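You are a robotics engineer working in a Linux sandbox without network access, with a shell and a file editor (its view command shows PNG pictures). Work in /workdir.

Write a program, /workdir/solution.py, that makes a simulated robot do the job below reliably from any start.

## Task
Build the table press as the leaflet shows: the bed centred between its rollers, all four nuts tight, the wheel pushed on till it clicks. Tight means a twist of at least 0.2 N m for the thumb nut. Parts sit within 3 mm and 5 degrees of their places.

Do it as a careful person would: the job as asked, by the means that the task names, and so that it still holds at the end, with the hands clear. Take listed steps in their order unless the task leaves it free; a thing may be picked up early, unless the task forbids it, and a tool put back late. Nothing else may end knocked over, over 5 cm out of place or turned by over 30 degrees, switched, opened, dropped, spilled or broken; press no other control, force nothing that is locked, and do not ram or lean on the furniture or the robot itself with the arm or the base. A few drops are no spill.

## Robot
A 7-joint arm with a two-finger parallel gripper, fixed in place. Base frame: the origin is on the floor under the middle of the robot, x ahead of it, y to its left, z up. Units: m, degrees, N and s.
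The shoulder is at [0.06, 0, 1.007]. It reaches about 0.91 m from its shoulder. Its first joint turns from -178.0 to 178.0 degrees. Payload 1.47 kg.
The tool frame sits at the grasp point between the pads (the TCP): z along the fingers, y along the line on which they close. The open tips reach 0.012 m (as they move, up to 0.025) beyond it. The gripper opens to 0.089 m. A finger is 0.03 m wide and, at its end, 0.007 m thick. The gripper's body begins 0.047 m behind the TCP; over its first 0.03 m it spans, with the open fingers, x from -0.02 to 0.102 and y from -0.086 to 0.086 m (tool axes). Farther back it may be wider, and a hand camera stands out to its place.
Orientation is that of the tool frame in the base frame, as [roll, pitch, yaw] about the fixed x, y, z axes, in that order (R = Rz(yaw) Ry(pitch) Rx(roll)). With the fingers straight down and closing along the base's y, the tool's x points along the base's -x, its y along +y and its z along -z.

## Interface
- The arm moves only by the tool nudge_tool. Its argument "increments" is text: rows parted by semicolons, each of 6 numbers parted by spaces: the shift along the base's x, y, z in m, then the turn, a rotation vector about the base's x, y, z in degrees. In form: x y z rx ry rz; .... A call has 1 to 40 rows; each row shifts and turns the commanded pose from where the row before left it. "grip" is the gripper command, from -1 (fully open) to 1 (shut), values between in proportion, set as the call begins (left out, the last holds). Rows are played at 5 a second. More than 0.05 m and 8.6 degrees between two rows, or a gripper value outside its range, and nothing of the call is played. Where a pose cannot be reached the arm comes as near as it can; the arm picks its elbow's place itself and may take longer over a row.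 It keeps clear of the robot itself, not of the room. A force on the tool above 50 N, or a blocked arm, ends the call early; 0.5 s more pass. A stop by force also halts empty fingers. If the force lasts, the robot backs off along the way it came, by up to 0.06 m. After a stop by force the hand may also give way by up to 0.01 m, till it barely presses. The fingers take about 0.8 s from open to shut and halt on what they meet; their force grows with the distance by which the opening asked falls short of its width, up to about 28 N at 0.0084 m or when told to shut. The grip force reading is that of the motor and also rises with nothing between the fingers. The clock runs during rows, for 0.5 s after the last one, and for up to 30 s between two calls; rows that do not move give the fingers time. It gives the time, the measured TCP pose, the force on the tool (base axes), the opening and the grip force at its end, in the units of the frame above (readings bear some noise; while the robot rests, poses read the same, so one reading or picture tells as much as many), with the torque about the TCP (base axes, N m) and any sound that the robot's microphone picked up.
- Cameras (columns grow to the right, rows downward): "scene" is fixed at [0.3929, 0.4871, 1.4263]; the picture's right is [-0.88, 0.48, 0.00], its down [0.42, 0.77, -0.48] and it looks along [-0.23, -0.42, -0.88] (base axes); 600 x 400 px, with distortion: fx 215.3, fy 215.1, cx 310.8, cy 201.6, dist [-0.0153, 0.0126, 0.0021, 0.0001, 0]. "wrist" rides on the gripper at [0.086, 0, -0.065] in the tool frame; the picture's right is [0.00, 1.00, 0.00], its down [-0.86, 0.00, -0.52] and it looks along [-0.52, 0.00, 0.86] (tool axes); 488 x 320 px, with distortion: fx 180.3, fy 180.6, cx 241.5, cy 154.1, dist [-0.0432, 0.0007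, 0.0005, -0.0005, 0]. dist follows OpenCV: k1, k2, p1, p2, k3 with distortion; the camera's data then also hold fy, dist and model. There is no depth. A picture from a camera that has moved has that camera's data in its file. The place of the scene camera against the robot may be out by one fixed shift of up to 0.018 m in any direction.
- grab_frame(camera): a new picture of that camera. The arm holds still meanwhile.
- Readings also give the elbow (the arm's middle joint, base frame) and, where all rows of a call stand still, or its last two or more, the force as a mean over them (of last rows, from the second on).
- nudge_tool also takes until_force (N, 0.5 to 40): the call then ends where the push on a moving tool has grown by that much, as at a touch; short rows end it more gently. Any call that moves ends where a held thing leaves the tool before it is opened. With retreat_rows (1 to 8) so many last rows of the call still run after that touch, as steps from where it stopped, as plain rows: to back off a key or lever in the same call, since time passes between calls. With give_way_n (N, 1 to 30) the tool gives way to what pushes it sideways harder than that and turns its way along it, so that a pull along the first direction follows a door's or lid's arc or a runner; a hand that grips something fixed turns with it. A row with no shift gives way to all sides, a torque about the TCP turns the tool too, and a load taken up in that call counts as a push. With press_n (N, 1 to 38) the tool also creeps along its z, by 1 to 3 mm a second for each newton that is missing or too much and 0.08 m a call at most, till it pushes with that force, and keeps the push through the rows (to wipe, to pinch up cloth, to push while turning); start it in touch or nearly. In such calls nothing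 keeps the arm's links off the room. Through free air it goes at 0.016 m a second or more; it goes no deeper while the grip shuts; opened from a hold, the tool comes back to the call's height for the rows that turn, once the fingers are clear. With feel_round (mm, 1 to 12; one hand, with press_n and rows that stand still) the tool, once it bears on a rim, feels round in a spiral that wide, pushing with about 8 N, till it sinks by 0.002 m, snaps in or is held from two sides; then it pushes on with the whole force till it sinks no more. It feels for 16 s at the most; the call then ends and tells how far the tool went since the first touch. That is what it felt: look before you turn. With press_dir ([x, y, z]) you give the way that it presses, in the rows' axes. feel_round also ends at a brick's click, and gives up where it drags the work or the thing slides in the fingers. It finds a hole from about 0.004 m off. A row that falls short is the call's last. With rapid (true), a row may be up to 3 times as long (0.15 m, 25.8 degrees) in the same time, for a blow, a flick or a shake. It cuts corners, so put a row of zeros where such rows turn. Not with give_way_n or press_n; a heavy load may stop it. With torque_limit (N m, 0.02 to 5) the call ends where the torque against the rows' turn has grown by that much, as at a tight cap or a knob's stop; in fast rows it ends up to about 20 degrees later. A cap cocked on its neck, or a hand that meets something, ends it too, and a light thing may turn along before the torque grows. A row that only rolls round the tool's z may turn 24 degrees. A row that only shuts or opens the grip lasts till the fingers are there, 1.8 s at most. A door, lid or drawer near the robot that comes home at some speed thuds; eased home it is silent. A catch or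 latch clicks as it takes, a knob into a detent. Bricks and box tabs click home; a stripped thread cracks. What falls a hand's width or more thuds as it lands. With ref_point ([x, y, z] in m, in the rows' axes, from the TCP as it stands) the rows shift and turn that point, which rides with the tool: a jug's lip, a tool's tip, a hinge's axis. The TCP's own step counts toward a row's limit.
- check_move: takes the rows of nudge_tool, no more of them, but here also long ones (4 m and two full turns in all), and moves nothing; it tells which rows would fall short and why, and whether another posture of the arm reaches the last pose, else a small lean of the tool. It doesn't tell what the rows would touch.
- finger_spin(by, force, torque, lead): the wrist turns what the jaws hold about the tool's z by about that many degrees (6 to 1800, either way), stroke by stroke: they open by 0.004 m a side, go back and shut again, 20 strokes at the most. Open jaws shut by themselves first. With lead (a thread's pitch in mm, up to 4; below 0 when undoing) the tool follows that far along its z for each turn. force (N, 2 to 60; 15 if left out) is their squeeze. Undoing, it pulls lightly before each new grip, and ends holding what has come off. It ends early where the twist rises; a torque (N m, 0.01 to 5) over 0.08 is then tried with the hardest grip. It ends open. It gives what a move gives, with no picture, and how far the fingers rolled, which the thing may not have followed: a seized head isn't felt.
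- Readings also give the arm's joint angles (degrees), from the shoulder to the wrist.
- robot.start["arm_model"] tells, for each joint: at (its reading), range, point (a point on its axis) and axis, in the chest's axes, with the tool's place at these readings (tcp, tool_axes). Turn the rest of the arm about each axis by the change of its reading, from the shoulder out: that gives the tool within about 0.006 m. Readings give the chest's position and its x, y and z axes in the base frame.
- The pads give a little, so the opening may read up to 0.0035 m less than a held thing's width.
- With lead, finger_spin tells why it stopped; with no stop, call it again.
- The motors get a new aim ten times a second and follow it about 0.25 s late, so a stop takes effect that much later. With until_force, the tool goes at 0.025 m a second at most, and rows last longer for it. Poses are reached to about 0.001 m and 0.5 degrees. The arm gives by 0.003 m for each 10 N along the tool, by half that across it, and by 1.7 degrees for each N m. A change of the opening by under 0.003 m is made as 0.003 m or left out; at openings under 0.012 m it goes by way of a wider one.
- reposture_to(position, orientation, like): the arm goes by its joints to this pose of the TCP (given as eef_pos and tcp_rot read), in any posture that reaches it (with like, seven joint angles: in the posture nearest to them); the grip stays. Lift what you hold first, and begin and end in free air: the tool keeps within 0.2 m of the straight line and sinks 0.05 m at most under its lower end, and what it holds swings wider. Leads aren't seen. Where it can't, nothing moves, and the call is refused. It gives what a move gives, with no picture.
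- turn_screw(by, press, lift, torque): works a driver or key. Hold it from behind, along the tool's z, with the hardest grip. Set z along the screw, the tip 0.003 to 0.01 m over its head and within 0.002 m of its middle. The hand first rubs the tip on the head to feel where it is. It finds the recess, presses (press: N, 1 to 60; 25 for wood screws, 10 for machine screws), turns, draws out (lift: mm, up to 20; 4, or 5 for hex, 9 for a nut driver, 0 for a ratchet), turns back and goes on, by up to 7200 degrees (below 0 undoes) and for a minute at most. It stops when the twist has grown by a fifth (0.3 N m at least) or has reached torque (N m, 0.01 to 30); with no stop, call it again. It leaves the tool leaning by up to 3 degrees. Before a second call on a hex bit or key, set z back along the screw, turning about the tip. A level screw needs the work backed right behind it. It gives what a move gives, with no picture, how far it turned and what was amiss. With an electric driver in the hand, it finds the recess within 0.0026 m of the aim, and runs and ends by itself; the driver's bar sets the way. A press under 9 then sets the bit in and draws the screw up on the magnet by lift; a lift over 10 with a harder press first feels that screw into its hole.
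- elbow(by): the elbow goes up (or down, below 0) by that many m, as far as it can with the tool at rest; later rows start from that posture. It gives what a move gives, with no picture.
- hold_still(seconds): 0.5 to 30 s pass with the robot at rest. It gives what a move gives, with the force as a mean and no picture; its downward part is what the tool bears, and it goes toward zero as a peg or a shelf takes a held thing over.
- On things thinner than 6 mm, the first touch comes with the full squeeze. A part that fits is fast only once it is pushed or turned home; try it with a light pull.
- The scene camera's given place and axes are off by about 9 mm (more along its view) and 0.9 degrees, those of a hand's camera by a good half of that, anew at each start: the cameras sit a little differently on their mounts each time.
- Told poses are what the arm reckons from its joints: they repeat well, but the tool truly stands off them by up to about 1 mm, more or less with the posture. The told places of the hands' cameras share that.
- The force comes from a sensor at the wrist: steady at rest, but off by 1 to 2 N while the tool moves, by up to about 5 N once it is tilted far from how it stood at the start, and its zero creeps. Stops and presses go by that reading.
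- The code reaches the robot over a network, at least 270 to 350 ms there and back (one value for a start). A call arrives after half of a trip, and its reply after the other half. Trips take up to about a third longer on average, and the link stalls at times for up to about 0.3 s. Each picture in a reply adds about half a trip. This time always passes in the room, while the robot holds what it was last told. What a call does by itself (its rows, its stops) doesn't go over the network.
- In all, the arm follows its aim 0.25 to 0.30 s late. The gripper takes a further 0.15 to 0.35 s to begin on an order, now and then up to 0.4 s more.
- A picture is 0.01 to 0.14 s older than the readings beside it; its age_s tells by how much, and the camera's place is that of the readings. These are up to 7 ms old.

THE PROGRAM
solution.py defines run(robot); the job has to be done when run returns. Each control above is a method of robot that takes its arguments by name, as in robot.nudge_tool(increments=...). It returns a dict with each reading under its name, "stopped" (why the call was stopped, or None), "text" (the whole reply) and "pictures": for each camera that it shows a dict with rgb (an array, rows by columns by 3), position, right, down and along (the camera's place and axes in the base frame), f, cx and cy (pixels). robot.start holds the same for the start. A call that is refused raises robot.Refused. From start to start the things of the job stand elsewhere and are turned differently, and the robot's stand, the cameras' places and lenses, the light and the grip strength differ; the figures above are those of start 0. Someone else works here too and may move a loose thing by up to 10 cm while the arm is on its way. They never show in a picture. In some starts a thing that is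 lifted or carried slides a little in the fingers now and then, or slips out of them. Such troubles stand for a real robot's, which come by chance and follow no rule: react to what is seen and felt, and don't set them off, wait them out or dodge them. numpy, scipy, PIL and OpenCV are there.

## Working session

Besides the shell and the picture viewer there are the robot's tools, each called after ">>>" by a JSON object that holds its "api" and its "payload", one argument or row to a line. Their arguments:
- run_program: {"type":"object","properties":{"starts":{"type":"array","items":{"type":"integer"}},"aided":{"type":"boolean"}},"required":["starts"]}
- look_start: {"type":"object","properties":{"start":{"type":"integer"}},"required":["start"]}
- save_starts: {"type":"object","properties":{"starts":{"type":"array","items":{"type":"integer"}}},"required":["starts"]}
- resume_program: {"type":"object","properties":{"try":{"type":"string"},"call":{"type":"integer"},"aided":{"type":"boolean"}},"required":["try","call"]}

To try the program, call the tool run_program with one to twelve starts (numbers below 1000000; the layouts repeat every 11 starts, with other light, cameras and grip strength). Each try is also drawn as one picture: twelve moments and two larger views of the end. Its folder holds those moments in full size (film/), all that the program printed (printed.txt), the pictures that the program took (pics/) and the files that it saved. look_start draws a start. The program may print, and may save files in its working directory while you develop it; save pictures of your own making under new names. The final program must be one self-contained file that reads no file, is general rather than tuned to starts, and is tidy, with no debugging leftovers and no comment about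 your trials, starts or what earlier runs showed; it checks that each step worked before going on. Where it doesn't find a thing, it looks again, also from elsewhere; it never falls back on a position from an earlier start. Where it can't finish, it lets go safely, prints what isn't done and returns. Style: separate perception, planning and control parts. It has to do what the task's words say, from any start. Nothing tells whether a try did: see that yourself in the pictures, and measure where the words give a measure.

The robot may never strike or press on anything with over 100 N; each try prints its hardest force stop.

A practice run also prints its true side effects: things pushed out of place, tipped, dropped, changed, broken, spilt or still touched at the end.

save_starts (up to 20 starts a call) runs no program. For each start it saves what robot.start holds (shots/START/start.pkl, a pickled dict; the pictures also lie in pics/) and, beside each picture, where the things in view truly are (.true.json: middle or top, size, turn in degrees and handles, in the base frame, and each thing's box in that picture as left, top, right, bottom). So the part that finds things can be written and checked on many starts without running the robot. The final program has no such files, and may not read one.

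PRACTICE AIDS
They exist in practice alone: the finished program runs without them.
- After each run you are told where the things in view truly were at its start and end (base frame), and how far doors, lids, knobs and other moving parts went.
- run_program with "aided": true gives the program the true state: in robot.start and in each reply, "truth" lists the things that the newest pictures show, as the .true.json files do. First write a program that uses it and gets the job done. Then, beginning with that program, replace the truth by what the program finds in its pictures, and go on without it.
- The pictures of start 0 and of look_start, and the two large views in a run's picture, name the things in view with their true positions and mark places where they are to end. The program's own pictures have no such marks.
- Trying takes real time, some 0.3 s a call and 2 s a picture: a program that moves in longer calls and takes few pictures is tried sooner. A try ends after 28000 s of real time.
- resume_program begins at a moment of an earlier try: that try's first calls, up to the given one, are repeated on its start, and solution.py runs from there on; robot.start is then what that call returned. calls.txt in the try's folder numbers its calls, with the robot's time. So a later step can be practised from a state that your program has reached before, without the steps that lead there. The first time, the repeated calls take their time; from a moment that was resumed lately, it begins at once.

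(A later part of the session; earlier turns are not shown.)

```bash
mkdir -p /workdir/dev && cd /workdir && cat > dev/lib0.py <<'EOF'
import numpy as np, cv2, pickle, os, time
from scipy.spatial.transform import Rotation as Rot
CAM_P=np.array([0.086,0,-0.065]); CAM_R=np.array([[0,1,0],[-0.8554,0,-0.518],[-0.518,0,0.8554]]).T
def unit(v):
    v=np.asarray(v,float); return v/np.linalg.norm(v)
def rpy2R(r): return Rot.from_euler('xyz',r,degrees=True).as_matrix()
def R2rpy(R): return Rot.from_matrix(R).as_euler('xyz',degrees=True)
def Rz(a): return Rot.from_euler('z',a,degrees=True).as_matrix()
def down(yaw):
    # yaw: heading of tool x
    c,s=np.cos(np.radians(yaw)),np.sin(np.radians(yaw))
    return np.array([[c,s,0],[s,-c,0],[0,0,-1.]]).T
class Arm:
    def __init__(s,robot):
        s.r=robot; s.take(robot.start); s.p=s.mp.copy(); s.R=s.mR.copy(); s.n=0
    def take(s,d):
        s.d=d
        if 'eef_pos' in d: s.mp=np.array(d['eef_pos']); s.mR=rpy2R(d['tcp_rot'])
        return d
    def rows(s,p,R,step=0.045,astep=8):
        dp=p-s.p; rv=Rot.from_matrix(R@s.R.T).as_rotvec(degrees=True)
        n=int(max(1,np.ceil(np.linalg.norm(dp)/step),np.ceil(np.linalg.norm(rv)/astep)))
        return [np.r_[dp,rv]/n]*n
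    def go(s,p,R=None,step=0.045,astep=8,**k):
        p=np.array(p,float); R=s.R if R is None else R
        rows=s.rows(p,R,step,astep)
        for i in range(0,len(rows),40):
            d=s.take(s.r.nudge_tool(increments='; '.join(' '.join('%.6f'%x for x in r) for r in rows[i:i+40]),**k))
        s.p=p; s.R=R
        err=np.linalg.norm(s.mp-p); ae=np.degrees(Rot.from_matrix(s.mR@R.T).magnitude())
        if err>0.003 or ae>2 or d['stopped']:
            print('go err',err,ae,d['stopped'],d['joint angles']); s.p=s.mp.copy(); s.R=s.mR.copy()
        return d
    def look(s,cp,target,up,**k):
        a=unit(np.array(target)-cp); dn=-np.array(up,float); dn=unit(dn-a*(a@dn)); rt=np.cross(dn,a)
        R=np.c_[rt,dn,a]@CAM_R.T
        return s.go(cp-R@CAM_P,R,**k)
    def pic(s,name=None):
        d=s.r.grab_frame(camera='wrist'); return d
EOF
cat > dev/ex1.py <<'EOF'
def run(robot):
    print(os.getcwd(), [a for a in dir(robot) if not a.startswith('_')])
    A=Arm(robot)
    print(robot.start.get('truth'))
    c=np.array([0.538,0.583,0.873]); u=Rz(-44)@[1,0,0]; b=Rz(-44)@[0,1,0]
    v=unit(b*0.17+np.array([0,0,0.265])); n=np.cross(u,v)
    d=A.go(A.p+[-0.1,-0.1,0.05])
    print(d['text'], d.keys(), d['pictures'].keys())
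    d=A.look(c+n*0.30,c,v); print(d['text'])
    d=A.pic(); print(d['text'],d.keys())
    for j in (0.09,0.0,-0.07):
        for i in (-0.15,-0.05,0.05,0.15):
            t=c+u*i+v*j
            d=A.look(t+n*0.19,t,v); print(i,j,d['eef_pos'],d['joint angles'])
            A.pic()
EOF
cat dev/lib0.py dev/ex1.py > solution.py
```

```text
(no output)
```

>>> {"api": "run_program", "payload": {
  "starts": [6],
  "aided": true
}}

```text
start 6: the program ran to its end; ended at 29 s after 27 calls; force stops 0; side effects: tp base is still touched; picture: runs/003_start6/film.png
truly, at the start (base frame, m): press base middle [0.376, 0.379, 0.805], turned 9.0 degrees; side frame middle [0.039, 0.698, 0.785], turned -37.0 degrees; side frame middle [0.163, 0.767, 0.79], turned 7.0 degrees; bare roller middle [0.454, 0.076, 0.764], turned 45.0 degrees; felted roller middle [0.51, 0.119, 0.764], turned 45.0 degrees; press bed middle [0.176, 0.531, 0.772], turned -45.0 degrees; bearing block middle [0.484, 0.287, 0.752], turned 102.0 degrees; bridge bar middle [0.146, 0.343, 0.761], turned -31.0 degrees; bearing block middle [0.655, 0.335, 0.751], turned -96.0 degrees; bridge bar middle [0.3, 0.513, 0.761], turned -45.0 degrees; thumb nut middle [0.592, 0.25, 0.755], turned -45.0 degrees; thumb nut middle [0.531, 0.203, 0.755], turned 42.0 degrees; thumb nut middle [0.58, 0.139, 0.755], turned -45.0 degrees; thumb nut middle [0.629, 0.089, 0.755], turned -45.0 degrees; star wheel middle [0.655, 0.178, 0.765], turned 69.0 degrees; press leaflet middle [0.538, 0.583, 0.873], turned -44.0 degrees
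truly, at the end (base frame, m): press base middle [0.376, 0.379, 0.805], turned 9.0 degrees; side frame middle [0.039, 0.698, 0.785], turned -37.0 degrees; side frame middle [0.163, 0.767, 0.79], turned 7.0 degrees; bare roller middle [0.454, 0.076, 0.764], turned 45.0 degrees; felted roller middle [0.51, 0.119, 0.764], turned 45.0 degrees; press bed middle [0.176, 0.531, 0.772], turned -45.0 degrees; bearing block middle [0.484, 0.287, 0.752], turned 102.0 degrees; bearing block middle [0.655, 0.335, 0.751], turned -96.0 degrees; thumb nut middle [0.592, 0.25, 0.755], turned -45.0 degrees; thumb nut middle [0.531, 0.203, 0.755], turned 42.0 degrees; thumb nut middle [0.58, 0.139, 0.755], turned -45.0 degrees; thumb nut middle [0.629, 0.089, 0.755], turned -45.0 degrees; star wheel middle [0.655, 0.178, 0.765], turned 69.0 degrees; press leaflet middle [0.538, 0.583, 0.873], turned -44.0 degrees; yellow t-shirt middle [0.807, 0.647, 0.772], its own corners (two of the hem, then the upper outer ends) [[0.754, 0.588, 0.741], [0.799, 0.645, 0.741], [0.911, 0.613, 0.741], [0.714, 0.663, 0.741]], the middle of its top edge [0.882, 0.691, 0.745], 20% lying open; roller board middle [0.549, 0.144, 0.747], turned -45.0 degrees
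, -84.2, -103.5]
-0.05 0.09 [0.4061, 0.4627, 0.9484] [175.2, -109.1, -90.3, 136.1, -10.9, -84.2, -103.5]
go err 0.04767185885335608 0.11731881460930758 None [175.4, -103.1, -88.2, 121.0, -5.8, -69.9, -99.2]
0.05 0.09 [0.4964, 0.4953, 0.9585] [175.4, -103.1, -88.2, 121.0, -5.8, -69.9, -99.2]
0.15 0.09 [0.6125, 0.4437, 0.9636] [163.8, -97.8, -89.9, 113.6, -2.6, -51.3, -95.2]
go err 0.2286841067268393 0.1781678479994529 stopped in row 4: the arm was blocked; the commanded pose is now the measured one [172.7, -100.2, -91.9, 115.4, -7.0, -62.1, -93.7]
-0.15 0.0 [0.5441, 0.4902, 0.9445] [172.7, -100.2, -91.9, 115.4, -7.0, -62.1, -93.7]
go err 0.1346816674374063 0.5021251071807484 stopped in row 2: the arm was blocked; the commanded pose is now the measured one [172.9, -100.2, -91.9, 115.5, -7.4, -62.2, -93.4]
-0.05 0.0 [0.5421, 0.4916, 0.9463] [172.9, -100.2, -91.9, 115.5, -7.4, -62.2, -93.4]
go err 0.0754104218718618 1.9341672115354813 stopped in row 2: the arm was blocked; the commanded pose is now the measured one [172.3, -100.2, -92.0, 116.5, -9.0, -63.0, -92.5]
0.05 0.0 [0.5419, 0.4857, 0.9541] [172.3, -100.2, -92.0, 116.5, -9.0, -63.0, -92.5]
go err 0.1069675112465793 2.777055202797064 stopped in row 2: the arm was blocked; the commanded pose is now the measured one [171.5, -100.2, -92.1, 116.9, -9.9, -62.8, -91.7]
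0.15 0.0 [0.5435, 0.482, 0.9578] [171.5, -100.2, -92.1, 116.9, -9.9, -62.8, -91.7]
go err 0.2664782571460537 3.228371361972617 stopped in row 1: the arm was blocked; the commanded pose is now the measured one [171.8, -100.3, -92.1, 117.0, -10.4, -63.3, -91.5]
-0.15 -0.07 [0.5421, 0.4823, 0.9596] [171.8, -100.3, -92.1, 117.0, -10.4, -63.3, -91.5]
go err 0.2033014466776943 4.572430698445034 stopped in row 2: the arm was blocked (forearm on something outside); the commanded pose is now the measured one [171.9, -98.8, -91.2, 117.6, -9.9, -64.8, -91.0]
-0.05 -0.07 [0.5416, 0.4785, 0.9766] [171.9, -98.8, -91.2, 117.6, -9.9, -64.8, -91.0]
go err 0.15336857787003055 5.507959599343315 stopped in row 3: the arm was blocked; the commanded pose is now the measured one [171.2, -99.2, -93.0, 119.3, -12.7, -65.9, -89.1]
0.05 -0.07 [0.5325, 0.4745, 0.9713] [171.2, -99.2, -93.0, 119.3, -12.7, -65.9, -89.1]
go err 0.170847231526036 5.992932974632787 stopped in row 2: the arm was blocked; the commanded pose is now the measured one [170.6, -99.2, -93.1, 119.9, -13.3, -66.0, -88.8]
0.15 -0.07 [0.533, 0.4707, 0.9736] [170.6, -99.2, -93.1, 119.9, -13.3, -66.0, -88.8]
```

View /workdir/runs/003_start6/film.png

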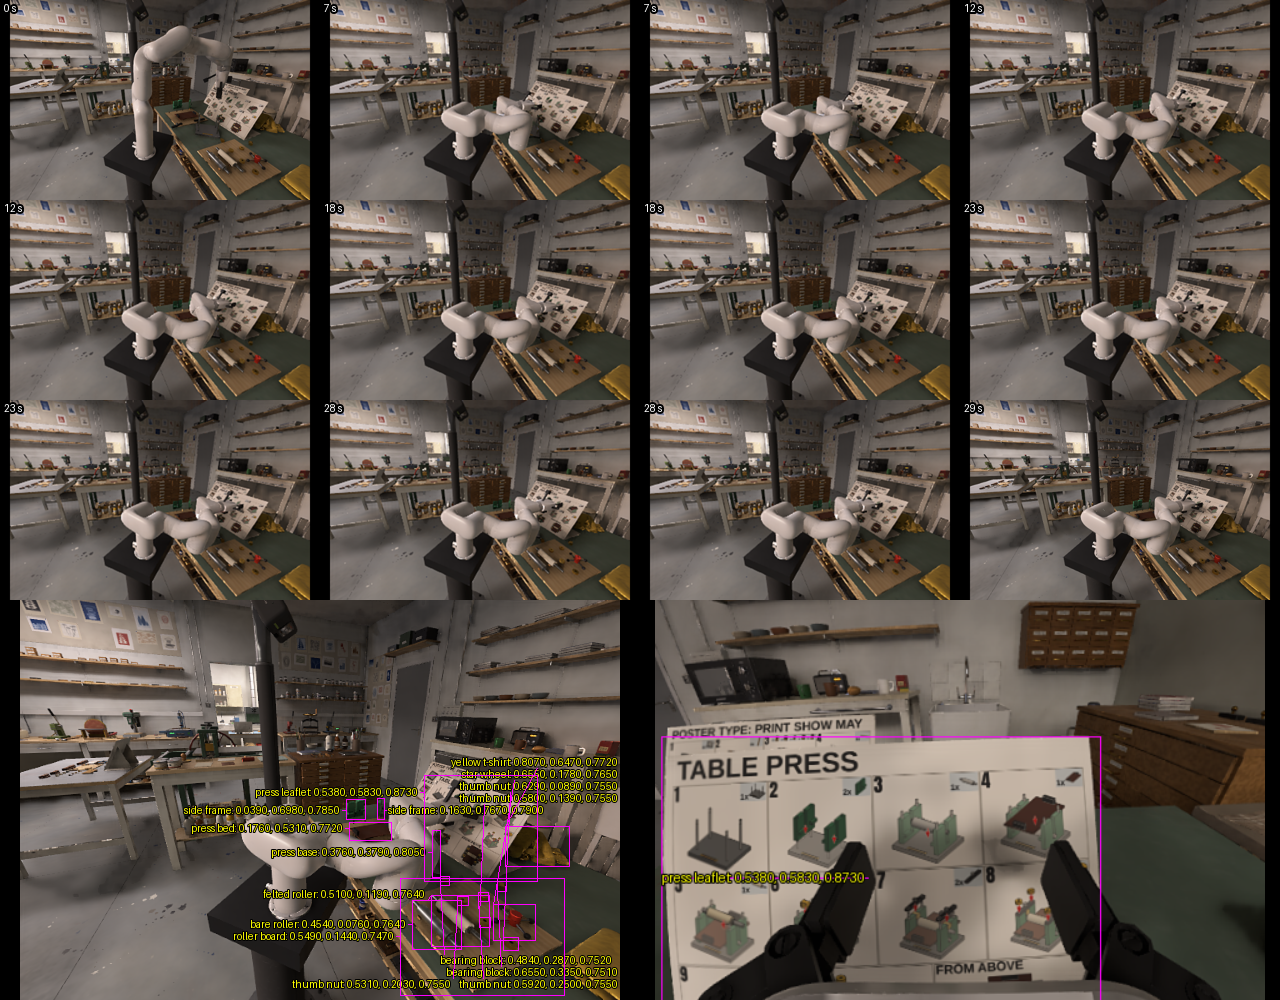

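```bash
cd /workdir; ls -R runs/003_start6; cut -c1-600 runs/003_start6/printed.txt | head -80; cat runs/003_start6/calls.txt | cut -c1-200 | head
```

```text
runs/003_start6:
calls.txt
film
film.png
pics
printed.txt
solution.py

runs/003_start6/film:
00_0s.png
01_7s.png
02_7s.png
03_12s.png
04_12s.png
05_18s.png
06_18s.png
07_23s.png
08_23s.png
09_28s.png
10_28s.png
11_29s.png

runs/003_start6/pics:
000_scene.json
000_scene.png
000_wrist.json
000_wrist.png
004_wrist.json
004_wrist.png
006_wrist.json
006_wrist.png
008_wrist.json
008_wrist.png
011_wrist.json
011_wrist.png
013_wrist.json
013_wrist.png
015_wrist.json
015_wrist.png
018_wrist.json
018_wrist.png
020_wrist.json
020_wrist.png
022_wrist.json
022_wrist.png
024_wrist.json
024_wrist.png
027_wrist.json
027_wrist.png
029_wrist.json
029_wrist.png
032_wrist.json
032_wrist.png
/workdir/runs/003_start6 ['Refused', 'start']
[{'name': 'press base', 'centre': [0.376, 0.379, 0.805], 'size': [0.17, 0.15, 0.129], 'yaw': 9.0, 'tilt': 0, 'foot_top_z': [0.74, 0.869]}, {'name': 'side frame', 'centre': [0.039, 0.698, 0.785], 'size': [0.027, 0.108, 0.09], 'yaw': -37.0, 'tilt': 0, 'foot_top_z': [0.74, 0.83]}, {'name': 'side frame', 'centre': [0.163, 0.767, 0.79], 'size': [0.027, 0.108, 0.09], 'yaw': 7.0, 'tilt': 6, 'foot_top_z': [0.74, 0.84]}, {'name': 'bare roller', 'centre': [0.454, 0.076, 0.764], 'size': [0.032, 0.032, 0.156], 'yaw': 45.0, 'tilt': 90, 'foot_top_z': [0.748, 0.78]}, {'name': 'felted roller', 'centre': [0.51
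time: 1.7
eef_pos: [0.3142, 0.2356, 1.1068]
tcp_rot: [-180.0, 0.0, -179.9]
wrist_force: [0.1, 0.1, -0.2]
moment: [-0.01, 0.01, 0.0]
gripper_width: 0.0889
gripper_force: 0.1
joint angles: [41.2, -24.8, 1.3, 117.9, 0.5, 86.9, -137.8]
elbow: [0.0021, -0.0489, 1.2948]
joints allow a turn about the tool's z of: [270.0, -40.0]
chest position: [-0.0001, -0.0, 1.0068]
chest axes: [[1.0, 0.0, 0.0], [0.0, 1.0, 0.0], [0.0, 0.0, 1.0]] dict_keys(['stopped', 'text', 'time', 'eef_pos', 'tcp_rot', 'wrist_force', 'moment', 'gripper_width', 'gripper_force', 'joint angles', 'elbow', "joints allow a turn about the tool's z of", 'chest position', 'chest axes', 'truth', 'pictures']) dict_keys([])
time: 7.2
eef_pos: [0.4055, 0.4464, 0.9468]
tcp_rot: [177.1, -88.3, 48.8]
wrist_force: [-1.0, -0.5, 0.9]
moment: [-0.09, 0.14, -0.01]
gripper_width: 0.0889
gripper_force: 0.2
joint angles: [173.6, -94.0, -98.5, 138.7, -7.5, -86.8, -87.6]
elbow: [0.3561, 0.0189, 0.979]
joints allow a turn about the tool's z of: [280.0, -90.0]
chest position: [-0.0001, 0.0001, 1.0068]
chest axes: [[1.0, 0.0001, 0.0], [-0.0001, 1.0, -0.0001], [0.0, 0.0001, 1.0]]
taken dict_keys(['stopped', 'text', 'taken', 'truth', 'pictures'])
go err 0.19088229742266216 0.17647512387072387 None [175.2, -109.2, -90.3, 136.3, -10.9, -84.4, -103.7]
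-0.15 0.09 [0.4053, 0.4622, 0.9484] [175.2, -109.2, -90.3, 136.3, -10.9, -84.4, -103.7]
go err 0.13610251152605896 0.179896544385476 None [175.2, -109.1, -90.3, 136.1, -10.9, -84.2, -103.5]
-0.05 0.09 [0.4061, 0.4627, 0.9484] [175.2, -109.1, -90.3, 136.1, -10.9, -84.2, -103.5]
go err 0.04767185885335608 0.11731881460930758 None [175.4, -103.1, -88.2, 121.0, -5.8, -69.9, -99.2]
0.05 0.09 [0.4964, 0.4953, 0.9585] [175.4, -103.1, -88.2, 121.0, -5.8, -69.9, -99.2]
0.15 0.09 [0.6125, 0.4437, 0.9636] [163.8, -97.8, -89.9, 113.6, -2.6, -51.3, -95.2]
go err 0.2286841067268393 0.1781678479994529 stopped in row 4: the arm was blocked; the commanded pose is now the measured one [172.7, -100.2, -91.9, 115.4, -7.0, -62.1, -93.7]
-0.15 0.0 [0.5441, 0.4902, 0.9445] [172.7, -100.2, -91.9, 115.4, -7.0, -62.1, -93.7]
go err 0.1346816674374063 0.5021251071807484 stopped in row 2: the arm was blocked; the commanded pose is now the measured one [172.9, -100.2, -91.9, 115.5, -7.4, -62.2, -93.4]
-0.05 0.0 [0.5421, 0.4916, 0.9463] [172.9, -100.2, -91.9, 115.5, -7.4, -62.2, -93.4]
go err 0.0754104218718618 1.9341672115354813 stopped in row 2: the arm was blocked; the commanded pose is now the measured one [172.3, -100.2, -92.0, 116.5, -9.0, -63.0, -92.5]
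0.05 0.0 [0.5419, 0.4857, 0.9541] [172.3, -100.2, -92.0, 116.5, -9.0, -63.0, -92.5]
go err 0.1069675112465793 2.777055202797064 stopped in row 2: the arm was blocked; the commanded pose is now the measured one [171.5, -100.2, -92.1, 116.9, -9.9, -62.8, -91.7]
0.15 0.0 [0.5435, 0.482, 0.9578] [171.5, -100.2, -92.1, 116.9, -9.9, -62.8, -91.7]
go err 0.2664782571460537 3.228371361972617 stopped in row 1: the arm was blocked; the commanded pose is now the measured one [171.8, -100.3, -92.1, 117.0, -10.4, -63.3, -91.5]
-0.15 -0.07 [0.5421, 0.4823, 0.9596] [171.8, -100.3, -92.1, 117.0, -10.4, -63.3, -91.5]
go err 0.2033014466776943 4.572430698445034 stopped in row 2: the arm was blocked (forearm on something outside); the commanded pose is now the measured one [171.9, -98.8, -91.2, 117.6, -9.9, -64.8, -91.0]
-0.05 -0.07 [0.5416, 0.4785, 0.9766] [171.9, -98.8, -91.2, 117.6, -9.9, -64.8, -91.0]
go err 0.15336857787003055 5.507959599343315 stopped in row 3: the arm was blocked; the commanded pose is now the measured one [171.2, -99.2, -93.0, 119.3, -12.7, -65.9, -89.1]
0.05 -0.07 [0.5325, 0.4745, 0.9713] [171.2, -99.2, -93.0, 119.3, -12.7, -65.9, -89.1]
go err 0.170847231526036 5.992932974632787 stopped in row 2: the arm was blocked; the commanded pose is now the measured one [170.6, -99.2, -93.1, 119.9, -13.3, -66.0, -88.8]
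0.15 -0.07 [0.533, 0.4707, 0.9736] [170.6, -99.2, -93.1, 119.9, -13.3, -66.0, -88.8]
1 1.7 s nudge_tool
2 7.2 s nudge_tool
3 7.5 s grab_frame
4 8.9 s nudge_tool
5 9.2 s grab_frame
6 10.4 s nudge_tool
7 10.7 s grab_frame
8 12.3 s nudge_tool
9 12.6 s grab_frame
10 14.3 s nudge_tool
```

```bash
cd /workdir && cat > dev/ex1.py <<'EOF'
def run(robot):
    A=Arm(robot)
    c=np.array([0.538,0.583,0.873]); u=Rz(-44)@[1,0,0]; b=Rz(-44)@[0,1,0]
    v=unit(b*0.19+np.array([0,0,0.265])); n=np.cross(u,v)
    d=A.go(A.p+[-0.05,-0.05,0.05], down(180+46))
    d=A.look(c+n*0.30,c,-v); print(d['text'])
    d=A.pic()
    k=1
    for j in (0.07,-0.02,-0.09):
        for i in (-0.15,-0.05,0.05,0.15)[::k]:
            t=c+u*i+v*j
            nn=unit(n+v*(0.0 if j>-0.05 else 0.45))
            d=A.look(t+nn*0.16,t,-v); print(i,j,d['eef_pos'],d['joint angles'])
            A.pic()
        k=-k
EOF
cat dev/lib0.py dev/ex1.py > solution.py
```

```text
(no output)
```

>>> {"api": "run_program", "payload": {
  "starts": [6],
  "aided": true
}}

```text
start 6: the program ran to its end; ended at 25 s after 27 calls; force stops 0; side effects: none; picture: runs/004_start6/film.png
truly, at the start (base frame, m): press base middle [0.376, 0.379, 0.805], turned 9.0 degrees; side frame middle [0.039, 0.698, 0.785], turned -37.0 degrees; side frame middle [0.163, 0.767, 0.79], turned 7.0 degrees; bare roller middle [0.454, 0.076, 0.764], turned 45.0 degrees; felted roller middle [0.51, 0.119, 0.764], turned 45.0 degrees; press bed middle [0.176, 0.531, 0.772], turned -45.0 degrees; bearing block middle [0.484, 0.287, 0.752], turned 102.0 degrees; bridge bar middle [0.146, 0.343, 0.761], turned -31.0 degrees; bearing block middle [0.655, 0.335, 0.751], turned -96.0 degrees; bridge bar middle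 [0.3, 0.513, 0.761], turned -45.0 degrees; thumb nut middle [0.592, 0.25, 0.755], turned -45.0 degrees; thumb nut middle [0.531, 0.203, 0.755], turned 42.0 degrees; thumb nut middle [0.58, 0.139, 0.755], turned -45.0 degrees; thumb nut middle [0.629, 0.089, 0.755], turned -45.0 degrees; star wheel middle [0.655, 0.178, 0.765], turned 69.0 degrees; press leaflet middle [0.538, 0.583, 0.873], turned -44.0 degrees
truly, at the end (base frame, m): press base middle [0.376, 0.379, 0.805], turned 9.0 degrees; bare roller middle [0.454, 0.076, 0.764], turned 45.0 degrees; felted roller middle [0.51, 0.119, 0.764], turned 45.0 degrees; press bed middle [0.176, 0.531, 0.772], turned -45.0 degrees; bearing block middle [0.484, 0.287, 0.752], turned 102.0 degrees; bridge bar middle [0.146, 0.343, 0.761], turned -31.0 degrees; bearing block middle [0.655, 0.335, 0.751], turned -96.0 degrees; thumb nut middle [0.592, 0.25, 0.755], turned -45.0 degrees; thumb nut middle [0.531, 0.203, 0.755], turned 42.0 degrees; thumb nut middle [0.58, 0.139, 0.755], turned -45.0 degrees; thumb nut middle [0.629, 0.089, 0.755], turned -45.0 degrees; star wheel middle [0.655, 0.178, 0.765], turned 69.0 degrees; press leaflet middle [0.538, 0.583, 0.873], turned -44.0 degrees; yellow t-shirt middle [0.807, 0.647, 0.772], its own corners (two of the hem, then the upper outer ends) [[0.754, 0.588, 0.741], [0.799, 0.645, 0.741], [0.911, 0.613, 0.741], [0.714, 0.663, 0.741]], the middle of its top edge [0.882, 0.691, 0.745], 20% lying open; roller board middle [0.549, 0.144, 0.747], turned -45.0 degrees
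ot: [179.8, 22.9, -134.1]
wrist_force: [0.1, 0.1, 0.4]
moment: [-0.02, 0.03, 0.0]
gripper_width: 0.0889
gripper_force: 0.0
joint angles: [170.6, -28.4, -105.9, 100.8, -40.7, 52.7, -148.6]
elbow: [0.2181, 0.025, 1.258]
joints allow a turn about the tool's z of: [330.0, -30.0]
chest position: [-0.0, -0.0, 1.0068]
chest axes: [[1.0, 0.0001, 0.0], [-0.0001, 1.0, 0.0], [0.0, 0.0, 1.0]]
go err 0.18443300258710071 0.3412193569631734 None [175.3, -48.4, -94.1, 92.3, -63.4, 67.6, -138.1]
-0.15 0.07 [0.4422, 0.515, 1.0178] [175.3, -48.4, -94.1, 92.3, -63.4, 67.6, -138.1]
go err 0.13377731594321485 0.3642191703041256 None [175.4, -49.9, -92.8, 92.2, -65.6, 68.7, -137.0]
-0.05 0.07 [0.4437, 0.5161, 1.0179] [175.4, -49.9, -92.8, 92.2, -65.6, 68.7, -137.0]
go err 0.1477284175001888 0.5021664426309325 None [175.2, -51.1, -91.8, 92.0, -66.9, 69.7, -136.8]
0.05 0.07 [0.4453, 0.5153, 1.0187] [175.2, -51.1, -91.8, 92.0, -66.9, 69.7, -136.8]
go err 0.20155563286299316 0.5021664426309325 None [175.4, -51.6, -92.4, 90.6, -67.0, 69.7, -138.2]
0.15 0.07 [0.4575, 0.5133, 1.0181] [175.4, -51.6, -92.4, 90.6, -67.0, 69.7, -138.2]
0.15 -0.02 [0.6195, 0.4526, 0.9243] [174.2, -65.2, -102.0, 77.2, -72.2, 63.3, -155.8]
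go err 0.06526616784069862 0.30093288687617153 None [175.3, -73.3, -91.5, 78.3, -84.5, 71.3, -150.6]
0.05 -0.02 [0.5951, 0.4762, 0.9235] [175.3, -73.3, -91.5, 78.3, -84.5, 71.3, -150.6]
go err 0.16391161202427293 0.30093288687616127 None [175.2, -73.2, -91.5, 78.5, -84.5, 71.3, -150.4]
-0.05 -0.02 [0.5937, 0.4767, 0.9236] [175.2, -73.2, -91.5, 78.5, -84.5, 71.3, -150.4]
go err 0.2537790892867201 0.32365213040154556 None [175.6, -74.8, -89.3, 79.3, -86.9, 73.1, -149.0]
-0.15 -0.02 [0.5853, 0.4826, 0.9242] [175.6, -74.8, -89.3, 79.3, -86.9, 73.1, -149.0]
go err 0.25898751268639525 24.57179007996712 None [175.6, -74.9, -89.3, 79.4, -86.9, 73.0, -148.7]
-0.15 -0.09 [0.585, 0.4828, 0.9244] [175.6, -74.9, -89.3, 79.4, -86.9, 73.0, -148.7]
go err 0.1630187385038734 24.57179007996712 None [175.5, -74.8, -89.3, 79.4, -86.9, 73.0, -148.7]
-0.05 -0.09 [0.5854, 0.4823, 0.9243] [175.5, -74.8, -89.3, 79.4, -86.9, 73.0, -148.7]
go err 0.0759298901299062 24.57179007996712 None [175.5, -74.8, -89.3, 79.4, -86.9, 73.0, -148.7]
0.05 -0.09 [0.5854, 0.4823, 0.9243] [175.5, -74.8, -89.3, 79.4, -86.9, 73.0, -148.7]
go err 0.06801613880890037 24.471825330336593 None [175.2, -74.9, -89.3, 79.7, -86.9, 72.9, -148.8]
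0.15 -0.09 [0.5864, 0.4804, 0.923] [175.2, -74.9, -89.3, 79.7, -86.9, 72.9, -148.8]
```

```bash
cd /workdir && cat > dev/ex1.py <<'EOF'
def run(robot):
    A=Arm(robot)
    c=np.array([0.538,0.583,0.873]); u=Rz(-44)@[1,0,0]; b=Rz(-44)@[0,1,0]
    v=unit(b*0.19+np.array([0,0,0.265])); n=np.cross(u,v)
    d=A.go(A.p+[-0.05,-0.05,0.05], down(150))
    up=unit(-v*0.5+u*0.85)
    nn=unit(n+v*0.3)
    d=A.look(c+nn*0.30,c,up); print(d['text'])
    d=A.pic()
    k=1
    for j in (0.07,-0.02,-0.1):
        for i in (-0.15,-0.05,0.05,0.15)[::k]:
            t=c+u*i+v*j
            d=A.look(t+nn*0.16,t,up); print(i,j,d['eef_pos'],d['joint angles'])
            A.pic()
        k=-k
EOF
cat dev/lib0.py dev/ex1.py > solution.py
```

```text
(no output)
```

>>> {"api": "run_program", "payload": {
  "starts": [6],
  "aided": true
}}

```text
start 6: the program ran to its end; ended at 26 s after 27 calls; force stops 0; side effects: none; picture: runs/005_start6/film.png
truly, at the start (base frame, m): press base middle [0.376, 0.379, 0.805], turned 9.0 degrees; side frame middle [0.039, 0.698, 0.785], turned -37.0 degrees; side frame middle [0.163, 0.767, 0.79], turned 7.0 degrees; bare roller middle [0.454, 0.076, 0.764], turned 45.0 degrees; felted roller middle [0.51, 0.119, 0.764], turned 45.0 degrees; press bed middle [0.176, 0.531, 0.772], turned -45.0 degrees; bearing block middle [0.484, 0.287, 0.752], turned 102.0 degrees; bridge bar middle [0.146, 0.343, 0.761], turned -31.0 degrees; bearing block middle [0.655, 0.335, 0.751], turned -96.0 degrees; bridge bar middle [0.3, 0.513, 0.761], turned -45.0 degrees; thumb nut middle [0.592, 0.25, 0.755], turned -45.0 degrees; thumb nut middle [0.531, 0.203, 0.755], turned 42.0 degrees; thumb nut middle [0.58, 0.139, 0.755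], turned -45.0 degrees; thumb nut middle [0.629, 0.089, 0.755], turned -45.0 degrees; star wheel middle [0.655, 0.178, 0.765], turned 69.0 degrees; press leaflet middle [0.538, 0.583, 0.873], turned -44.0 degrees
truly, at the end (base frame, m): press base middle [0.376, 0.379, 0.805], turned 9.0 degrees; side frame middle [0.039, 0.698, 0.785], turned -37.0 degrees; side frame middle [0.163, 0.767, 0.79], turned 7.0 degrees; bare roller middle [0.454, 0.076, 0.764], turned 45.0 degrees; felted roller middle [0.51, 0.119, 0.764], turned 45.0 degrees; press bed middle [0.176, 0.531, 0.772], turned -45.0 degrees; bearing block middle [0.484, 0.287, 0.752], turned 102.0 degrees; bridge bar middle [0.146, 0.343, 0.761], turned -31.0 degrees; bearing block middle [0.655, 0.335, 0.751], turned -96.0 degrees; bridge bar middle [0.3, 0.513, 0.761], turned -45.0 degrees; thumb nut middle [0.592, 0.25, 0.755], turned -45.0 degrees; thumb nut middle [0.531, 0.203, 0.755], turned 42.0 degrees; thumb nut middle [0.58, 0.139, 0.755], turned -45.0 degrees; thumb nut middle [0.629, 0.089, 0.755], turned -45.0 degrees; star wheel middle [0.655, 0.178, 0.765], turned 69.0 degrees; press leaflet middle [0.538, 0.583, 0.873], turned -44.0 degrees
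5.2]
elbow: [0.2671, 0.126, 1.18]
out of reach, approached as far as the arm can: row 16 (row 16: joint 7 at its end (1 is at the shoulder); short by 0.013 m and 6.0 degrees)
joints allow a turn about the tool's z of: [350.0, 0.0]
chest position: [-0.0, -0.0, 1.0068]
chest axes: [[1.0, -0.0003, 0.0], [0.0003, 1.0, 0.0], [0.0, 0.0, 1.0]]
go err 0.22621997765800703 13.713260545455878 None [19.7, 57.9, 92.8, 73.5, -90.9, 111.0, -175.2]
-0.15 0.07 [0.4305, 0.5078, 1.0495] [19.7, 57.9, 92.8, 73.5, -90.9, 111.0, -175.2]
go err 0.16981966171808846 13.808001976820098 None [20.0, 56.6, 90.9, 73.2, -89.2, 109.8, -175.2]
-0.05 0.07 [0.4307, 0.5088, 1.0488] [20.0, 56.6, 90.9, 73.2, -89.2, 109.8, -175.2]
go err 0.16257120902983824 13.808001976820098 None [19.9, 55.7, 89.5, 73.0, -88.0, 108.7, -175.5]
0.05 0.07 [0.433, 0.5087, 1.0488] [19.9, 55.7, 89.5, 73.0, -88.0, 108.7, -175.5]
go err 0.2087972704935711 13.808001976820098 None [19.7, 55.8, 89.5, 73.2, -88.0, 108.5, -175.5]
0.15 0.07 [0.4343, 0.5081, 1.0475] [19.7, 55.8, 89.5, 73.2, -88.0, 108.5, -175.5]
go err 0.20955684767345328 14.023799281876638 None [19.0, 55.8, 89.7, 73.6, -87.8, 107.9, -175.4]
0.15 -0.02 [0.4368, 0.5075, 1.0468] [19.0, 55.8, 89.7, 73.6, -87.8, 107.9, -175.4]
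go err 0.15435519601100758 14.012265803681602 None [18.6, 60.5, 94.3, 74.4, -93.8, 110.7, -175.1]
0.05 -0.02 [0.4417, 0.5083, 1.0387] [18.6, 60.5, 94.3, 74.4, -93.8, 110.7, -175.1]
go err 0.16022772863898932 13.791628463830767 None [18.9, 59.5, 92.2, 74.2, -92.3, 109.0, -175.2]
-0.05 -0.02 [0.4427, 0.5108, 1.0343] [18.9, 59.5, 92.2, 74.2, -92.3, 109.0, -175.2]
go err 0.21463919831219477 13.547206652676694 None [19.9, 59.8, 91.5, 73.4, -92.5, 108.6, -175.2]
-0.15 -0.02 [0.4417, 0.5163, 1.0307] [19.9, 59.8, 91.5, 73.4, -92.5, 108.6, -175.2]
go err 0.052661945386042824 3.1426274356702195 None [42.2, 67.4, 70.6, 62.1, -92.4, 95.9, -175.3]
-0.15 -0.1 [0.3704, 0.625, 0.8898] [42.2, 67.4, 70.6, 62.1, -92.4, 95.9, -175.3]
go err 0.026381898927818094 1.2190149904327603 None [34.4, 65.4, 67.8, 71.4, -91.2, 89.5, -175.2]
-0.05 -0.1 [0.4038, 0.5985, 0.8645] [34.4, 65.4, 67.8, 71.4, -91.2, 89.5, -175.2]
go err 0.10455631909970056 1.2190149904327603 None [32.0, 62.8, 65.1, 74.3, -88.7, 86.5, -175.3]
0.05 -0.1 [0.4171, 0.5854, 0.8626] [32.0, 62.8, 65.1, 74.3, -88.7, 86.5, -175.3]
go err 0.18914876102475509 1.2737834484491481 None [28.7, 63.9, 68.1, 76.5, -91.2, 87.3, -175.4]
0.15 -0.1 [0.4279, 0.5749, 0.8619] [28.7, 63.9, 68.1, 76.5, -91.2, 87.3, -175.4]
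```

```bash
cd /workdir && cat > dev/kin0.py <<'EOF'
class Kin:
    def __init__(s,start):
        m=start['arm_model']; s.q0=np.array(m['at']); s.rng=np.array(m['range'])
        c=np.array(start['chest position']); Rc=np.array(start['chest axes']).T
        s.pt=np.array(m['point'])@Rc.T+c; s.ax=np.array([unit(a) for a in m['axis']])@Rc.T
        s.tcp=Rc@np.array(m['tcp'])+c; s.R0=Rot.from_matrix(Rc@np.array(m['tool_axes']).T).as_matrix()
    def fk(s,q):
        R=np.eye(3); t=np.zeros(3); P=[];Ax=[]
        for i in range(7):
            P.append(R@s.pt[i]+t); Ax.append(R@s.ax[i])
            Ri=cv2.Rodrigues(s.ax[i]*np.radians(q[i]-s.q0[i]))[0]
            t=t+R@(s.pt[i]-Ri@s.pt[i]); R=R@Ri
        return R@s.tcp+t,R@s.R0,np.array(P),np.array(Ax)
    def ik(s,p,R,q=None,j3=0.0):
        if q is None:
            az=np.degrees(np.arctan2(p[1],p[0]-0.06)); h=np.degrees(np.arctan2(R[0,1],-R[1,1]))
            h=np.degrees(np.arctan2(R[1,1],R[0,1]))+90
            q=np.array([az,10,j3,80,0,70,(az-h+180)%360-180.])
        q=np.array(q,float); idx=[0,1,3,4,5,6]; q[2]=j3
        for it in range(60):
            a,b,P,Ax=s.fk(q)
            e=np.r_[p-a,0.3*cv2.Rodrigues(R@b.T)[0].ravel()]
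            if np.linalg.norm(e)<1e-5: break
            J=np.c_[np.cross(Ax,a-P),0.3*Ax].T[:,idx]
            dq=np.degrees(J.T@np.linalg.solve(J@J.T+1e-4*np.eye(6),e))
            q[idx]+=dq/max(1,np.abs(dq).max()/20)
        return q,np.linalg.norm(e)
EOF
cat > /tmp/t.py <<'EOF'
exec(open('dev/lib0.py').read());exec(open('dev/kin0.py').read())
np.set_printoptions(precision=3,suppress=True,linewidth=150)
K=Kin(pickle.load(open('shots/6/start.pkl','rb')))
print(K.fk([19.7, 57.9, 92.8, 73.5, -90.9, 111.0, -175.2])[0], K.fk([173.6, -94.0, -98.5, 138.7, -7.5, -86.8, -87.6])[0])
print(K.fk([0]*7))
c=np.array([0.538,0.583,0.873]); u=Rz(-44)@[1,0,0]; b=Rz(-44)@[0,1,0]
v=unit(b*0.19+np.array([0,0,0.265])); n=np.cross(u,v)
def look(cp,target,up):
    a=unit(np.array(target)-cp); dn=-np.array(up,float); dn=unit(dn-a*(a@dn)); rt=np.cross(dn,a)
    R=np.c_[rt,dn,a]@CAM_R.T
    return cp-R@CAM_P,R
for up in (unit(-v*0.5+u*.85),unit(-v*0.5-u*.85),unit(-v*0.8-u*.6),-u):
  for i in (-0.15,0.15):
    nn=unit(n+v*0.3); t=c+u*i
    p,R=look(t+nn*.16,t,up); print(p,R[:,2],K.ik(p,R))
for r in (0.3,0.5,0.7,0.75,0.78,0.8,0.82,0.85):
    print(r,K.ik(np.array([0.06+r,0,0.75]),down(0)),K.ik(np.array([0.06+r,0,0.9]),down(0)))
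EOF
python3 /tmp/t.py
```

```text
[0.431 0.508 1.049] [0.406 0.446 0.947]
(array([-0.041, -0.   ,  1.889]), array([[-1., -0.,  0.],
       [ 0., -1.,  0.],
       [ 0.,  0.,  1.]]), array([[ 0.06 ,  0.   ,  1.007],
       [ 0.06 ,  0.   ,  1.007],
       [ 0.06 ,  0.   ,  1.3  ],
       [ 0.112,  0.   ,  1.3  ],
       [ 0.035,  0.   ,  1.642],
       [ 0.035,  0.   ,  1.642],
       [-0.041,  0.   ,  1.739]]), array([[ 0.,  0.,  1.],
       [-0.,  1.,  0.],
       [-0., -0.,  1.],
       [ 0.,  1., -0.],
       [ 0.,  0.,  1.],
       [ 0.,  1., -0.],
       [ 0.,  0.,  1.]]))
[0.39  0.696 0.932] [ 0.548 -0.082 -0.833] (array([ 74.615,  73.989,   0.   ,  14.022, -32.596,  87.159, 157.024]), np.float64(0.03125745232504051))
[0.606 0.488 0.932] [ 0.548 -0.082 -0.833] (array([ 48.713,  42.501,   0.   ,  70.1  , -35.497,  53.372, 149.291]), np.float64(4.080064525492699e-07))
[0.44  0.648 0.932] [-0.101  0.545 -0.833] (array([  54.154,   43.546,    0.   ,   69.535,   33.072,   47.315, -138.879]), np.float64(6.841227256842874e-07))
[0.656 0.44  0.932] [-0.101  0.545 -0.833] (array([  27.403,   53.459,    0.   ,   50.247,   34.525,   69.302, -157.571]), np.float64(3.9537681679322335e-07))
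[0.44  0.662 0.94 ] [-0.091  0.366 -0.926] (array([  55.557,   57.593,    0.   ,   40.008,   17.657,   68.254, -143.164]), np.float64(5.917878547119742e-06))
[0.655 0.453 0.94 ] [-0.091  0.366 -0.926] (array([  30.561,   68.907,    0.   ,   18.299,   20.958,   86.216, -163.728]), np.float64(0.013640561630806026))
[0.433 0.633 0.92 ] [-0.01   0.736 -0.677] (array([  56.092,   35.418,    0.   ,   89.419,   63.355,   27.909, -141.619]), np.float64(2.0752037172332457e-07))
[0.649 0.425 0.92 ] [-0.01   0.736 -0.677] (array([  25.712,   41.936,    0.   ,   76.546,   56.173,   53.415, -153.261]), np.float64(4.5139156971885235e-07))
0.3 (array([  0.015,  -0.901,   0.   , 163.542,  -0.002,  17.352,   0.021]), np.float64(1.0743475521494549e-06)) (array([  0.015, -29.256,   0.   , 155.731,  -0.003,  53.517,   0.021]), np.float64(4.1871217017782085e-08))
0.5 (array([  0.009,  26.292,   0.   , 121.708,  -0.   ,  31.991,   0.015]), np.float64(6.569753859787498e-06)) (array([  0.009,   9.859,   0.   , 116.325,  -0.001,  53.809,   0.014]), np.float64(6.496383138814214e-06))
0.7 (array([ 0.004, 63.525,  0.   , 54.675, -0.   , 61.793,  0.013]), np.float64(1.9742990807755484e-06)) (array([ 0.004, 56.724,  0.   , 42.233, -0.   , 81.035,  0.012]), np.float64(2.4093248611082832e-06))
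0.75 (array([ 0.003, 76.179,  0.   , 31.35 , -0.001, 71.871,  0.012]), np.float64(0.02602767707685047)) (array([ 0.003, 74.321,  0.   , 11.486, -0.001, 93.14 ,  0.012]), np.float64(0.03757915476605029))
0.78 (array([ 0.003, 79.023,  0.   , 26.22 , -0.001, 73.011,  0.012]), np.float64(0.05405923642882319)) (array([ 0.003, 76.209,  0.   ,  8.95 , -0.001, 92.825,  0.011]), np.float64(0.06275992275230899))
0.8 (array([ 0.003, 79.103,  0.   , 26.159, -0.001, 72.298,  0.012]), np.float64(0.07156793875615479)) (array([ 0.002, 77.257,  0.   ,  7.633, -0.001, 92.246,  0.011]), np.float64(0.07913435335453055))
0.82 (array([ 0.003, 82.319,  0.   , 20.62 , -0.001, 73.361,  0.012]), np.float64(0.08778158062157033)) (array([ 0.002, 78.193,  0.   ,  6.531, -0.001, 91.322,  0.011]), np.float64(0.09490433545877434))
0.85 (array([ 0.002, 84.099,  0.   , 17.125, -0.001, 75.58 ,  0.012]), np.float64(0.11730378390236022)) (array([ 0.002, 79.479,  0.   ,  5.177, -0.001, 89.063,  0.011]), np.float64(0.11690268967523906))
```

```bash
cd /workdir && cat > dev/ex1.py <<'EOF'
def run(robot):
    A=Arm(robot)
    c=np.array([0.538,0.583,0.873]); u=Rz(-44)@[1,0,0]; b=Rz(-44)@[0,1,0]
    v=unit(b*0.19+np.array([0,0,0.265])); n=np.cross(u,v)
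    d=A.go(A.p+[-0.05,-0.05,0.05], down(150))
    up=unit(-v*0.3-u*0.95)
    nn=unit(n+v*0.4)
    d=A.look(c+nn*0.30,c,up); print(d['joint angles'])
    d=A.pic()
    k=1
    for j in (0.07,-0.02,-0.1):
        for i in (-0.15,-0.05,0.05,0.15)[::k]:
            t=c+u*i+v*j
            d=A.look(t+nn*0.165,t,up); print(i,j,d['eef_pos'],d['joint angles'])
            A.pic()
        k=-k
EOF
cat dev/lib0.py dev/ex1.py > solution.py
```

```text
(no output)
```

>>> {"api": "run_program", "payload": {
  "starts": [6],
  "aided": true
}}

```text
start 6: the program ran to its end; ended at 29 s after 27 calls; force stops 6, the hardest at 87 N; side effects: table press leaflet is still touched; picture: runs/006_start6/film.png
truly, at the start (base frame, m): press base middle [0.376, 0.379, 0.805], turned 9.0 degrees; side frame middle [0.039, 0.698, 0.785], turned -37.0 degrees; side frame middle [0.163, 0.767, 0.79], turned 7.0 degrees; bare roller middle [0.454, 0.076, 0.764], turned 45.0 degrees; felted roller middle [0.51, 0.119, 0.764], turned 45.0 degrees; press bed middle [0.176, 0.531, 0.772], turned -45.0 degrees; bearing block middle [0.484, 0.287, 0.752], turned 102.0 degrees; bridge bar middle [0.146, 0.343, 0.761], turned -31.0 degrees; bearing block middle [0.655, 0.335, 0.751], turned -96.0 degrees; bridge bar middle [0.3, 0.513, 0.761], turned -45.0 degrees; thumb nut middle [0.592, 0.25, 0.755], turned -45.0 degrees; thumb nut middle [0.531, 0.203, 0.755], turned 42.0 degrees; thumb nut middle [0.58, 0.139, 0.755], turned -45.0 degrees; thumb nut middle [0.629, 0.089, 0.755], turned -45.0 degrees; star wheel middle [0.655, 0.178, 0.765], turned 69.0 degrees; press leaflet middle [0.538, 0.583, 0.873], turned -44.0 degrees
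truly, at the end (base frame, m): press base middle [0.371, 0.372, 0.805], turned 8.0 degrees; side frame middle [-0.014, 0.715, 0.753], turned 68.0 degrees; side frame middle [0.088, 0.783, 0.763], turned -12.0 degrees; bare roller middle [0.454, 0.073, 0.764], turned 44.0 degrees; felted roller middle [0.511, 0.114, 0.764], turned 44.0 degrees; press bed middle [0.136, 0.505, 0.772], turned -38.0 degrees; bearing block middle [0.485, 0.285, 0.751], turned 102.0 degrees; bridge bar middle [0.13, 0.315, 0.761], turned -23.0 degrees; bearing block middle [0.668, 0.32, 0.751], turned -120.0 degrees; bridge bar middle [0.26, 0.503, 0.761], turned -38.0 degrees; thumb nut middle [0.596, 0.244, 0.755], turned -46.0 degrees; thumb nut middle [0.534, 0.198, 0.755], turned 40.0 degrees; thumb nut middle [0.581, 0.133, 0.755], turned -46.0 degrees; thumb nut middle [0.63, 0.082, 0.755], turned -46.0 degrees; star wheel middle [0.657, 0.171, 0.765], turned 68.0 degrees; press leaflet middle [0.465, 0.552, 0.883], turned -43.0 degrees
, 0.9904] [30.7, 67.0, 9.8, 19.8, 25.5, 79.2, -129.1]
go err 0.07343394958820021 7.7250160170448146 stopped in row 3: the force on the tool passed its limit at 62 N (the readings are from after the stop); the commanded pose is now the measured one [20.1, 46.7, 14.5, 59.4, 32.6, 61.4, -148.1]
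0.15 -0.02 [0.645, 0.4591, 0.9827] [20.1, 46.7, 14.5, 59.4, 32.6, 61.4, -148.1]
go err 0.07135342905455333 8.11593121258888 stopped in row 3: the force on the tool passed its limit at 59 N (the readings are from after the stop); the commanded pose is now the measured one [21.8, 39.3, 16.4, 73.1, 34.3, 51.0, -145.5]
0.05 -0.02 [0.608, 0.485, 0.9803] [21.8, 39.3, 16.4, 73.1, 34.3, 51.0, -145.5]
go err 0.05220311056907503 3.6825486512668038 stopped in row 4: the arm was blocked (hand on something outside); the commanded pose is now the measured one [31.8, 38.7, 16.5, 75.9, 28.8, 46.2, -132.7]
-0.05 -0.02 [0.5276, 0.5635, 0.9639] [31.8, 38.7, 16.5, 75.9, 28.8, 46.2, -132.7]
go err 0.04368400780209076 1.9446913568874358 stopped in row 3: the arm was blocked; the commanded pose is now the measured one [41.9, 39.2, 16.1, 75.7, 23.2, 42.6, -121.6]
-0.15 -0.02 [0.4466, 0.6315, 0.9585] [41.9, 39.2, 16.1, 75.7, 23.2, 42.6, -121.6]
go err 0.11715439863176716 3.411084292893379 stopped in row 3: the force on the tool passed its limit at 87 N (the readings are from after the stop); the commanded pose is now the measured one [40.5, 36.2, 18.1, 81.4, 22.7, 38.2, -121.7]
-0.15 -0.1 [0.4386, 0.6258, 0.9599] [40.5, 36.2, 18.1, 81.4, 22.7, 38.2, -121.7]
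go err 0.1372978660001906 5.124137885427346 stopped in row 4: the force on the tool passed its limit at 86 N (the readings are from after the stop); the commanded pose is now the measured one [35.2, 33.5, 21.5, 86.5, 27.6, 35.5, -129.7]
-0.05 -0.1 [0.4511, 0.6052, 0.9661] [35.2, 33.5, 21.5, 86.5, 27.6, 35.5, -129.7]
go err 0.17866413048842023 7.385894789903204 stopped in row 4: the force on the tool passed its limit at 61 N (the readings are from after the stop); the commanded pose is now the measured one [28.1, 32.2, 25.4, 88.9, 30.7, 35.9, -137.4]
0.05 -0.1 [0.4764, 0.5763, 0.9718] [28.1, 32.2, 25.4, 88.9, 30.7, 35.9, -137.4]
go err 0.20948218009721165 6.468483406810222 stopped in row 4: the force on the tool passed its limit at 75 N (the readings are from after the stop); the commanded pose is now the measured one [21.1, 33.0, 26.7, 86.9, 30.8, 42.0, -140.7]
0.15 -0.1 [0.5175, 0.5323, 0.9734] [21.1, 33.0, 26.7, 86.9, 30.8, 42.0, -140.7]
```

```bash
cd /workdir; ls runs/006_start6/pics runs/005_start6/pics runs/004_start6/pics | head -100; python3 -c "
import cv2,glob,numpy as np
fs=sorted(glob.glob('runs/006_start6/pics/*wrist.png'))[1:7]
ims=[cv2.imread(f) for f in fs]
cv2.imwrite('pics/a.png',np.vstack([np.hstack(ims[i*3:i*3+3]) for i in range(2)]))
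"
```

```text
runs/004_start6/pics:
000_scene.json
000_scene.png
000_wrist.json
000_wrist.png
003_wrist.json
003_wrist.png
006_wrist.json
006_wrist.png
008_wrist.json
008_wrist.png
010_wrist.json
010_wrist.png
013_wrist.json
013_wrist.png
015_wrist.json
015_wrist.png
017_wrist.json
017_wrist.png
020_wrist.json
020_wrist.png
022_wrist.json
022_wrist.png
024_wrist.json
024_wrist.png
026_wrist.json
026_wrist.png
029_wrist.json
029_wrist.png
031_wrist.json
031_wrist.png

runs/005_start6/pics:
000_scene.json
000_scene.png
000_wrist.json
000_wrist.png
004_wrist.json
004_wrist.png
006_wrist.json
006_wrist.png
008_wrist.json
008_wrist.png
010_wrist.json
010_wrist.png
013_wrist.json
013_wrist.png
015_wrist.json
015_wrist.png
017_wrist.json
017_wrist.png
019_wrist.json
019_wrist.png
022_wrist.json
022_wrist.png
024_wrist.json
024_wrist.png
027_wrist.json
027_wrist.png
029_wrist.json
029_wrist.png
031_wrist.json
031_wrist.png

runs/006_start6/pics:
000_scene.json
000_scene.png
000_wrist.json
000_wrist.png
003_wrist.json
003_wrist.png
006_wrist.json
006_wrist.png
008_wrist.json
008_wrist.png
010_wrist.json
010_wrist.png
013_wrist.json
013_wrist.png
015_wrist.json
015_wrist.png
017_wrist.json
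017_wrist.png
020_wrist.json
020_wrist.png
022_wrist.json
022_wrist.png
024_wrist.json
024_wrist.png
027_wrist.json
027_wrist.png
029_wrist.json
029_wrist.png
031_wrist.json
031_wrist.png
```

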